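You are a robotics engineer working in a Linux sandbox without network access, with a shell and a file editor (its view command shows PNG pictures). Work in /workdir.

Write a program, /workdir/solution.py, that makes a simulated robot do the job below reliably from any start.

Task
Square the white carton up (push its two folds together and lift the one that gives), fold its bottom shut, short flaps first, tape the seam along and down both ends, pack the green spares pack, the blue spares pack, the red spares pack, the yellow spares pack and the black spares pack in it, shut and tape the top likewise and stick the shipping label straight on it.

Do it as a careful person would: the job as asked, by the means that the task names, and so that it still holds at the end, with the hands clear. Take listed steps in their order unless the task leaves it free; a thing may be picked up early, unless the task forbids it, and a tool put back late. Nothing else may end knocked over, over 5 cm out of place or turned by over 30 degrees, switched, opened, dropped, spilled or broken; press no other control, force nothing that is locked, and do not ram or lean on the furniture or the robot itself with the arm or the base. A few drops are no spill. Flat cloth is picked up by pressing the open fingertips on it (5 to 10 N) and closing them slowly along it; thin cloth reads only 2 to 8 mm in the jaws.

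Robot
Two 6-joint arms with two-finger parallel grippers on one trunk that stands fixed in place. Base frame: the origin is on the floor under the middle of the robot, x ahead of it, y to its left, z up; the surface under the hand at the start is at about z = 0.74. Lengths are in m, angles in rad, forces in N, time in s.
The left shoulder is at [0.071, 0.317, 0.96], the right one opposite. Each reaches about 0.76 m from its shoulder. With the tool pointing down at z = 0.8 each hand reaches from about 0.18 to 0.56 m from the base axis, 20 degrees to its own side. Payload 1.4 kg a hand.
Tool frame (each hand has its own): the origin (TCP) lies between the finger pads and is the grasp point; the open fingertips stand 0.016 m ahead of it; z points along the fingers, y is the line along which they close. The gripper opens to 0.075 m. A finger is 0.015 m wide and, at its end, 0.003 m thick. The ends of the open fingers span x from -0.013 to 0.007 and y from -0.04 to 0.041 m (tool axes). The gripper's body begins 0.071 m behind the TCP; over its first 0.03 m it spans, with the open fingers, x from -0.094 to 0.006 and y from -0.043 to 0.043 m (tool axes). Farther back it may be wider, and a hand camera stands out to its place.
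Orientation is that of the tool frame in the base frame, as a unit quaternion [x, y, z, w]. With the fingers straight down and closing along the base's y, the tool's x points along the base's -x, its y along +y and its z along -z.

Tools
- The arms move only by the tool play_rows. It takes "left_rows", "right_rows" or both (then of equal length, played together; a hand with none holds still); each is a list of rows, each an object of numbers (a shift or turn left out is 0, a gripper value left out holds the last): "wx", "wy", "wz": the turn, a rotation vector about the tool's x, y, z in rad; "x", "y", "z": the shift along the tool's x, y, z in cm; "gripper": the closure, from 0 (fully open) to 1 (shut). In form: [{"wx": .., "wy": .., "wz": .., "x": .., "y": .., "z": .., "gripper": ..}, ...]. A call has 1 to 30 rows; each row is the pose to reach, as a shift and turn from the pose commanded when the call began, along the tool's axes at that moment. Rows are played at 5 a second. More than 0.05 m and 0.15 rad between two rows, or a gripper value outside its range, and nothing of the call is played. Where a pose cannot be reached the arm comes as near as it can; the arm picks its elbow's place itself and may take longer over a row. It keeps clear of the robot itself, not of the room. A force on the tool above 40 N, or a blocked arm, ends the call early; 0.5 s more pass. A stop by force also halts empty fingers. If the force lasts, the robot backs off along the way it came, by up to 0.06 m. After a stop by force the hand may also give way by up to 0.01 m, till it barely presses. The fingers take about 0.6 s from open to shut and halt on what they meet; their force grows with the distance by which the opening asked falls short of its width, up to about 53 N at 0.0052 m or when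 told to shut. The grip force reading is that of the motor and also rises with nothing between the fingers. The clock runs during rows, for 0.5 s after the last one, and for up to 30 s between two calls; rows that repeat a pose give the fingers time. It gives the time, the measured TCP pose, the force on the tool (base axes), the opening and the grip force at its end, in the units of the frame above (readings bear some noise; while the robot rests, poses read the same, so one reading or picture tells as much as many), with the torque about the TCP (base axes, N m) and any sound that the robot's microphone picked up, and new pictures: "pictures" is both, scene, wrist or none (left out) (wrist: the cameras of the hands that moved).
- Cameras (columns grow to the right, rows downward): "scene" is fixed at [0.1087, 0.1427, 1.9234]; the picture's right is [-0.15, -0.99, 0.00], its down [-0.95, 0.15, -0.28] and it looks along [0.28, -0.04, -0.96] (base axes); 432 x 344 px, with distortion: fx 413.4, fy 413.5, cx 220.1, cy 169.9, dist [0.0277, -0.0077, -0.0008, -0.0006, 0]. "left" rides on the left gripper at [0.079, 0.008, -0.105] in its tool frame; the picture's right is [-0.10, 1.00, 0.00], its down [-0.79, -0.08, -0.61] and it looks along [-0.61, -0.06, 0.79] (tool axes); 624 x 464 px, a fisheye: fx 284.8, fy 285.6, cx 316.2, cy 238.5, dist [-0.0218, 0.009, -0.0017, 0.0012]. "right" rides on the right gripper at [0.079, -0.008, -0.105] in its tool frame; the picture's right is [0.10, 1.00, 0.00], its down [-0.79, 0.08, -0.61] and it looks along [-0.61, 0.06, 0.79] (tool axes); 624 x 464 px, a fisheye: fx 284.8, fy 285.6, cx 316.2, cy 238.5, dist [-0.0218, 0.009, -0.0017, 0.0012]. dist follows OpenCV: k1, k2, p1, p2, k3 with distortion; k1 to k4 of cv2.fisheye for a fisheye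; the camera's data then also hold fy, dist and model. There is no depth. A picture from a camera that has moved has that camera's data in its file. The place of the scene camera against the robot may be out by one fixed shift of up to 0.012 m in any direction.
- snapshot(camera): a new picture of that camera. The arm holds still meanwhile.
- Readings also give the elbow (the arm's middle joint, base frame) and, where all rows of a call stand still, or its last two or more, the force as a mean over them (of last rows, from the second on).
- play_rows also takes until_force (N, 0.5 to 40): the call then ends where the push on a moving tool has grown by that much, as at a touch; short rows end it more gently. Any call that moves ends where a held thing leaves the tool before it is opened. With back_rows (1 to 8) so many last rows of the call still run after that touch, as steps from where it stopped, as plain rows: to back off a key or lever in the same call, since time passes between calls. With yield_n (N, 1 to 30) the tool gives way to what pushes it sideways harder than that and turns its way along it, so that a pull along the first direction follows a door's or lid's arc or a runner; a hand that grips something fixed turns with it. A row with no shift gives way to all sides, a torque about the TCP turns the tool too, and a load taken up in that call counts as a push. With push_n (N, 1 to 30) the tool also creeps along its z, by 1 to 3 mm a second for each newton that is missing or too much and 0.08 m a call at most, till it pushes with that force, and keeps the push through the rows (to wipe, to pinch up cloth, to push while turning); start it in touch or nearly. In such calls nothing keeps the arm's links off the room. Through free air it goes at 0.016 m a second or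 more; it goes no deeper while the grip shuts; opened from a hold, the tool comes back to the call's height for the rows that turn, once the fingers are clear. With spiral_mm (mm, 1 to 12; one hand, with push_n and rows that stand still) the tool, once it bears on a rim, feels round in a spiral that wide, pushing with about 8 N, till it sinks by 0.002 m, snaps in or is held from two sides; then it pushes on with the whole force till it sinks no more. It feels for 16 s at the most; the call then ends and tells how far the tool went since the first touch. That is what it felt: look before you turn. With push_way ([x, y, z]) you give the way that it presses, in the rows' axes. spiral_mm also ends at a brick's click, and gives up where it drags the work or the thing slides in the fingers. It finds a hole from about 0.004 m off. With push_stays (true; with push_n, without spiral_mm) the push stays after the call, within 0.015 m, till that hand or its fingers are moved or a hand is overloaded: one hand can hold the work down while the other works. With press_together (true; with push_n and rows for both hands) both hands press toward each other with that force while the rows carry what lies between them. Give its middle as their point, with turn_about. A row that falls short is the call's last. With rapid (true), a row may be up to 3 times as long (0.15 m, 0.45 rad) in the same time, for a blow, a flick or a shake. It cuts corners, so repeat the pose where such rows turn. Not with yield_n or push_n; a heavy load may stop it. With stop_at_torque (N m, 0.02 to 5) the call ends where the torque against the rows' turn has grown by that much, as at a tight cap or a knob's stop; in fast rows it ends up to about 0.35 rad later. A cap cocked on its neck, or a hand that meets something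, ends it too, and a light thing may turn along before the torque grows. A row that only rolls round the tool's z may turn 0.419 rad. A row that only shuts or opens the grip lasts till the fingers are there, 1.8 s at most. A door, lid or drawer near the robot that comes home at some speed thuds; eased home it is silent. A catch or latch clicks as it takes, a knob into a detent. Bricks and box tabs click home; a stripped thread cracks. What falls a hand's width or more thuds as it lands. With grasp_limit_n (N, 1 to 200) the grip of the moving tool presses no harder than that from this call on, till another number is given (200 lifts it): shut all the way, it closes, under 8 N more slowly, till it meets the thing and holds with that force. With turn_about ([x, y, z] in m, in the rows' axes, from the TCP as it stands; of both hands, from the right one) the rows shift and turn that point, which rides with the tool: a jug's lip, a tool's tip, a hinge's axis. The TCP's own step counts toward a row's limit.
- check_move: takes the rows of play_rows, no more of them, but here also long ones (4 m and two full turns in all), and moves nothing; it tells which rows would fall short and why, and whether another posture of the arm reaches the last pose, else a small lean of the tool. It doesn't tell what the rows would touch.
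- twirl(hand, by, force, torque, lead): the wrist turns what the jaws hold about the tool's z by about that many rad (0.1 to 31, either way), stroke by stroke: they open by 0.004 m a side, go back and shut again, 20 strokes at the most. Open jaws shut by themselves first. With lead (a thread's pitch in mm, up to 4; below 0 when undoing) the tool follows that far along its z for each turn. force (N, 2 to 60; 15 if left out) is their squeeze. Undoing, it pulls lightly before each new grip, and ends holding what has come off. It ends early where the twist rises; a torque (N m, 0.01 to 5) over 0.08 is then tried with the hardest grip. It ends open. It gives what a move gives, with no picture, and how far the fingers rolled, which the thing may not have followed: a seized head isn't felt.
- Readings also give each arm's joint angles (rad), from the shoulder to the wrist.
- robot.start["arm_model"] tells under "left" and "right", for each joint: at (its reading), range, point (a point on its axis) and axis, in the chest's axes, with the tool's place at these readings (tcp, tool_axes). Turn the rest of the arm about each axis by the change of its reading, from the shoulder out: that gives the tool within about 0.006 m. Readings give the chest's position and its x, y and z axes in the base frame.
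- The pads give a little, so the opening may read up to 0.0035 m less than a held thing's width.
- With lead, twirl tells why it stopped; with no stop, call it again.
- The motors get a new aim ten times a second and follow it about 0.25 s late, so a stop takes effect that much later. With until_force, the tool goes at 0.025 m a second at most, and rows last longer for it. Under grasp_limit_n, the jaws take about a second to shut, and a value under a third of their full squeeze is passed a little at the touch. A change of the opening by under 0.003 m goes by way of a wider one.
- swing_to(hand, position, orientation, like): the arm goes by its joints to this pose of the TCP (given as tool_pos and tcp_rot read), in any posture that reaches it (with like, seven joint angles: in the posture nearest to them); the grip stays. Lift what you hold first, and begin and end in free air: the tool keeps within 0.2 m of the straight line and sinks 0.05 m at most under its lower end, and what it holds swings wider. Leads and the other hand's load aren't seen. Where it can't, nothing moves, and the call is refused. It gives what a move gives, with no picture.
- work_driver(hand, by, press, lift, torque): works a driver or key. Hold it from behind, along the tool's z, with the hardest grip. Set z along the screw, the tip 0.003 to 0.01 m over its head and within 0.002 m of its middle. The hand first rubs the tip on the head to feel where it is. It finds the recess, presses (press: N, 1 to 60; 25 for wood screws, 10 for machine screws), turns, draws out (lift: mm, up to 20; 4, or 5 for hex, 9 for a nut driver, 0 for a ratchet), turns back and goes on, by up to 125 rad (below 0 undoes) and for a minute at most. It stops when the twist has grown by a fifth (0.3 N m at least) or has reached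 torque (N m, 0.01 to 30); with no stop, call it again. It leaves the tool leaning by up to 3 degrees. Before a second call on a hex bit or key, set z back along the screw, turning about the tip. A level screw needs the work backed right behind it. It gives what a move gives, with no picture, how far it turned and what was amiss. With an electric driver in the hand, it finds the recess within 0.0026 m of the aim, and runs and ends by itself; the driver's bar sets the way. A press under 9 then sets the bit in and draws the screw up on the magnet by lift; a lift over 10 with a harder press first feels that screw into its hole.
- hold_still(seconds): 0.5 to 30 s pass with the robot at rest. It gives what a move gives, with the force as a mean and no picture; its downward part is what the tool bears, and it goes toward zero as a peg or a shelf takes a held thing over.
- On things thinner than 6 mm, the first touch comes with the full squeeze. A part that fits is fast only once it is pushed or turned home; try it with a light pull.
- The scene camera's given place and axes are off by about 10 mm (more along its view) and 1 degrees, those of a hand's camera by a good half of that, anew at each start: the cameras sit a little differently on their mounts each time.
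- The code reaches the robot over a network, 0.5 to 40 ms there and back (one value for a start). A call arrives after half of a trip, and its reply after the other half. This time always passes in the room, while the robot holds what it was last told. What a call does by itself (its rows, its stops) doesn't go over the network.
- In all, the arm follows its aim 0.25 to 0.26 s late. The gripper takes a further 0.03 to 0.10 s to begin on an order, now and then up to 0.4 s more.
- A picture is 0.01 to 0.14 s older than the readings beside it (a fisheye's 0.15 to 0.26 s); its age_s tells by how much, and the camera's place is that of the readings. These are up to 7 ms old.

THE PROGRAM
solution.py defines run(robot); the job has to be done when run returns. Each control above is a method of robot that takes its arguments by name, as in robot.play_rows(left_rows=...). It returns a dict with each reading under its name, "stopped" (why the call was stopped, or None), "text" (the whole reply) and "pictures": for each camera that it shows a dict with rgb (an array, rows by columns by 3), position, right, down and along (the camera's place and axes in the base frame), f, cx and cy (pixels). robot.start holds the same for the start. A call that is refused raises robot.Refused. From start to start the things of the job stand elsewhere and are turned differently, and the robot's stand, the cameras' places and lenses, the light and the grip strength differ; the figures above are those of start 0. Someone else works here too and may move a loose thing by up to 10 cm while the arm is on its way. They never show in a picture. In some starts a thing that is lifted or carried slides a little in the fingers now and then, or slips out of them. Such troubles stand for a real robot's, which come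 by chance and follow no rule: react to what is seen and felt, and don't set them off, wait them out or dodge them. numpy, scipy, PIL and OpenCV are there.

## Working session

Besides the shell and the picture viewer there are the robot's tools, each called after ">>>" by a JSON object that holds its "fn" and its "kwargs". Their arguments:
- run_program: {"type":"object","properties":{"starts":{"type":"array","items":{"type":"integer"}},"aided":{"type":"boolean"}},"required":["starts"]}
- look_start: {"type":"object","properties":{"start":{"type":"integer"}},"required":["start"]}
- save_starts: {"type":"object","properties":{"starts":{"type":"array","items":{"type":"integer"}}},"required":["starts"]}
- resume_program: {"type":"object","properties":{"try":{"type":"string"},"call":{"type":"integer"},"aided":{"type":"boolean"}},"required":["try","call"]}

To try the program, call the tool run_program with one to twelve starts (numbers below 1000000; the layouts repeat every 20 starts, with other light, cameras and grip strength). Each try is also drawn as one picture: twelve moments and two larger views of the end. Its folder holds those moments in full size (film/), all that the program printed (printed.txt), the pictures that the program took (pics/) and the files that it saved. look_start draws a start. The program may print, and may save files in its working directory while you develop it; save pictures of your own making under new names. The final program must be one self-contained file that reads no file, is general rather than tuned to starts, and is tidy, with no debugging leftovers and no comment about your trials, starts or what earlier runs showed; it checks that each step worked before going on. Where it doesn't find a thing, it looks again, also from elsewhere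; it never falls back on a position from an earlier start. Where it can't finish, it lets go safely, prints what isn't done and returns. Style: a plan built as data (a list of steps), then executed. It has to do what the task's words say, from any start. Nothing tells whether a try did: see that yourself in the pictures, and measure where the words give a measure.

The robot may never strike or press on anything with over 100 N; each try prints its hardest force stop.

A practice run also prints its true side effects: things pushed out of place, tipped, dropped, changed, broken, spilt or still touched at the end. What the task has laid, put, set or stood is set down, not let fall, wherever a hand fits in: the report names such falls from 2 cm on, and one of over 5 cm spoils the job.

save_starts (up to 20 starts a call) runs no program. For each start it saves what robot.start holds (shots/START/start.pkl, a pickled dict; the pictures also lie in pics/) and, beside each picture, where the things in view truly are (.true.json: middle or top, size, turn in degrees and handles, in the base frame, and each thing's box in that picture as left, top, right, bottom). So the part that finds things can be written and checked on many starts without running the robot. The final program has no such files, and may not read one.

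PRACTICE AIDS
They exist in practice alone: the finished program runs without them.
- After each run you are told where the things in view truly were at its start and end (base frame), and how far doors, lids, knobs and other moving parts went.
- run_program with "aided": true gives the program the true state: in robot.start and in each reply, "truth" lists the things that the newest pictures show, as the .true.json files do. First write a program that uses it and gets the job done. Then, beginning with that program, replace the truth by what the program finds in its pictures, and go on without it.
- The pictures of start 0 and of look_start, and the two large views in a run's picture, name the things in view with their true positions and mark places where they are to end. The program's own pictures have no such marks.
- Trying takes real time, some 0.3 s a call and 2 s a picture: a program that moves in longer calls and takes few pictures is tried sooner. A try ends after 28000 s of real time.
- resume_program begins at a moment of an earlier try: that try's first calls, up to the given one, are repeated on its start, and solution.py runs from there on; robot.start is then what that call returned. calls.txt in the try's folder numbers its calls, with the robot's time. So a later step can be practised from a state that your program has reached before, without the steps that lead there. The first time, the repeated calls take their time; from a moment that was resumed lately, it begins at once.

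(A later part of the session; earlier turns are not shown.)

View /workdir/w/a.png

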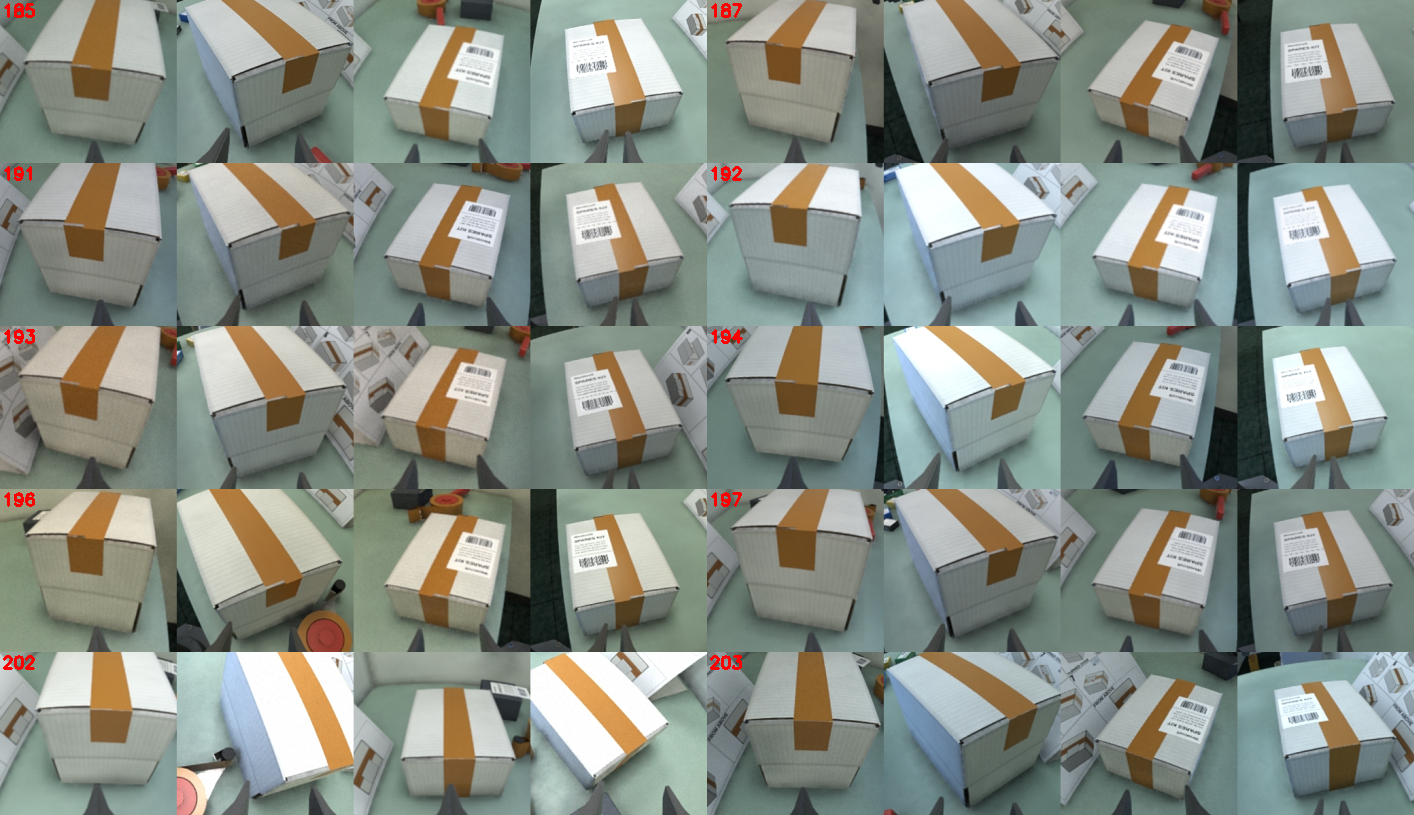

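View /workdir/runs/132_start202/film.png

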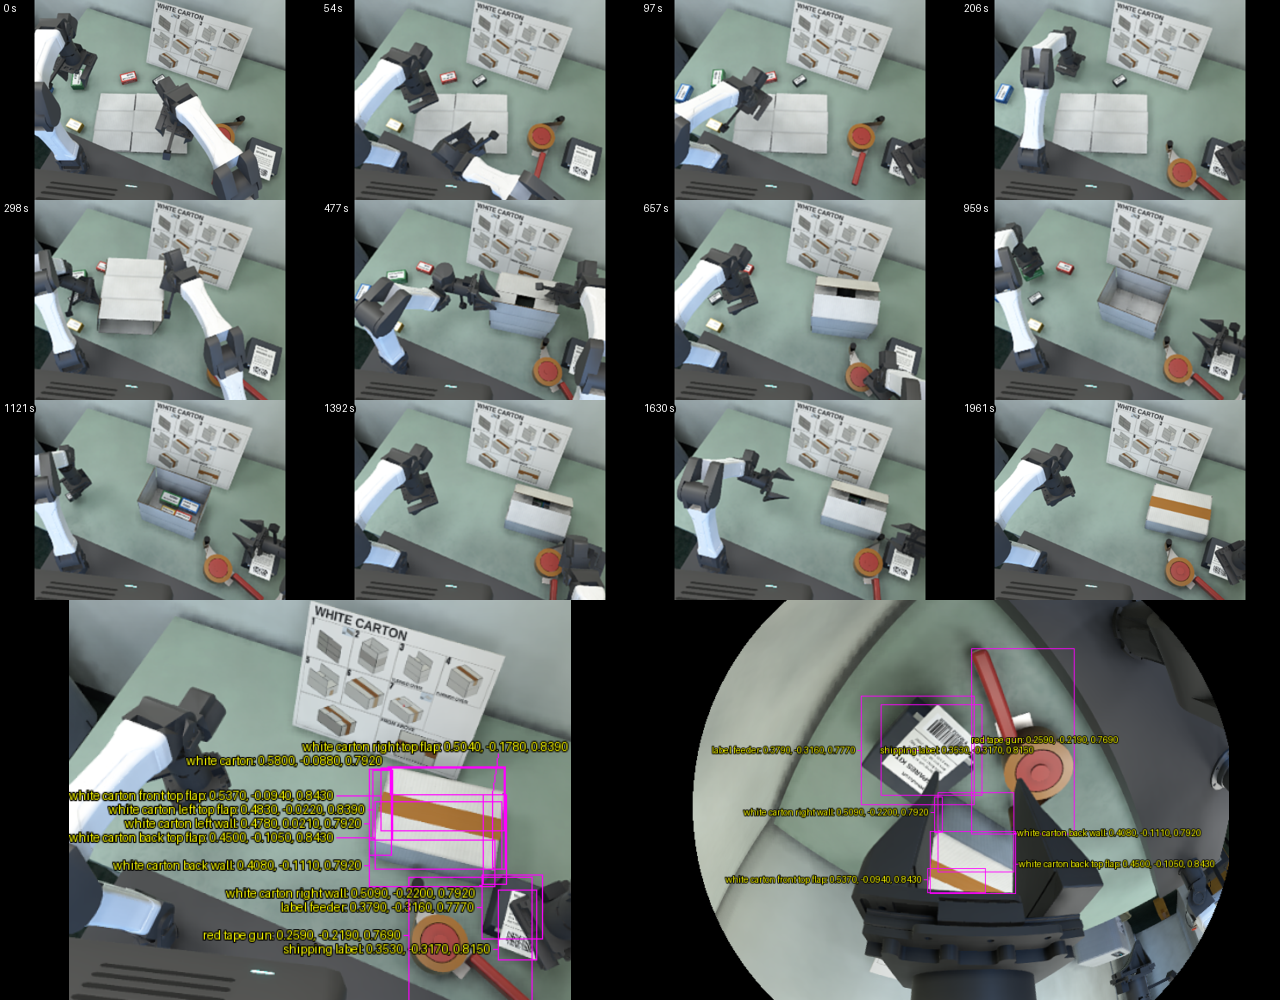

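```bash
cd /workdir/runs; for d in 132_start*; do echo "== $d"; if [ "$d" = 132_start202 ]; then head -n 12 $d/printed.txt | cut -c1-150; else cut -c1-150 $d/printed.txt; fi; done
```

```text
== 132_start185
The carton is packed, taped and labelled.
== 132_start187
The carton is packed, taped and labelled.
== 132_start191
Trouble: the move was stopped: stopped in row 8 (left hand): the held thing left the tool; the commanded pose is now the measured one.
Trouble: the move was stopped: stopped in row 14 (left hand): the held thing left the tool; the commanded pose is now the measured one.
The carton is packed, taped and labelled.
== 132_start192
The carton is packed, taped and labelled.
== 132_start193
The carton is packed, taped and labelled.
== 132_start194
The carton is packed, taped and labelled.
== 132_start196
Trouble: the blue was not where it had been.
The carton is packed, taped and labelled.
== 132_start197
The carton is packed, taped and labelled.
== 132_start202
Trouble: the carton has crept out of the tape gun's reach.
Trouble: the right hand does not reach [ 0.247 -0.293  0.817].
Trouble: the move was stopped: stopped in row 3 (right hand): the held thing left the tool; the commanded pose is now the measured one.
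Trouble: the move was stopped: the arm would meet the robot's body.
Trouble: the tape does not cover the seam and both ends.
Trouble: the move was stopped: stopped in row 8 (left hand): the held thing left the tool; the commanded pose is now the measured one.
Trouble: the gun was not where it had been.
Trouble: the gun was not where it had been.
Trouble: the move was stopped: stopped in row 3 (right hand): the force on the tool passed its limit at 46 N (the readings are from after the stop); t
Trouble: the gun was not where it had been.
Trouble: the move was stopped: stopped in row 3 (right hand): the force on the tool passed its limit at 44 N (the readings are from after the stop); t
Trouble: the move was stopped: stopped in row 4 (right hand): the force on the tool passed its limit at 41 N (the readings are from after the stop); t
== 132_start203
Trouble: the gun is not in the right hand.
Trouble: the move was stopped: stopped in row 4 (right hand): the held thing left the tool; the commanded pose is now the measured one.
Trouble: the move was stopped: stopped in row 9 (left hand): the held thing left the tool; the commanded pose is now the measured one.
The carton is packed, taped and labelled.
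```

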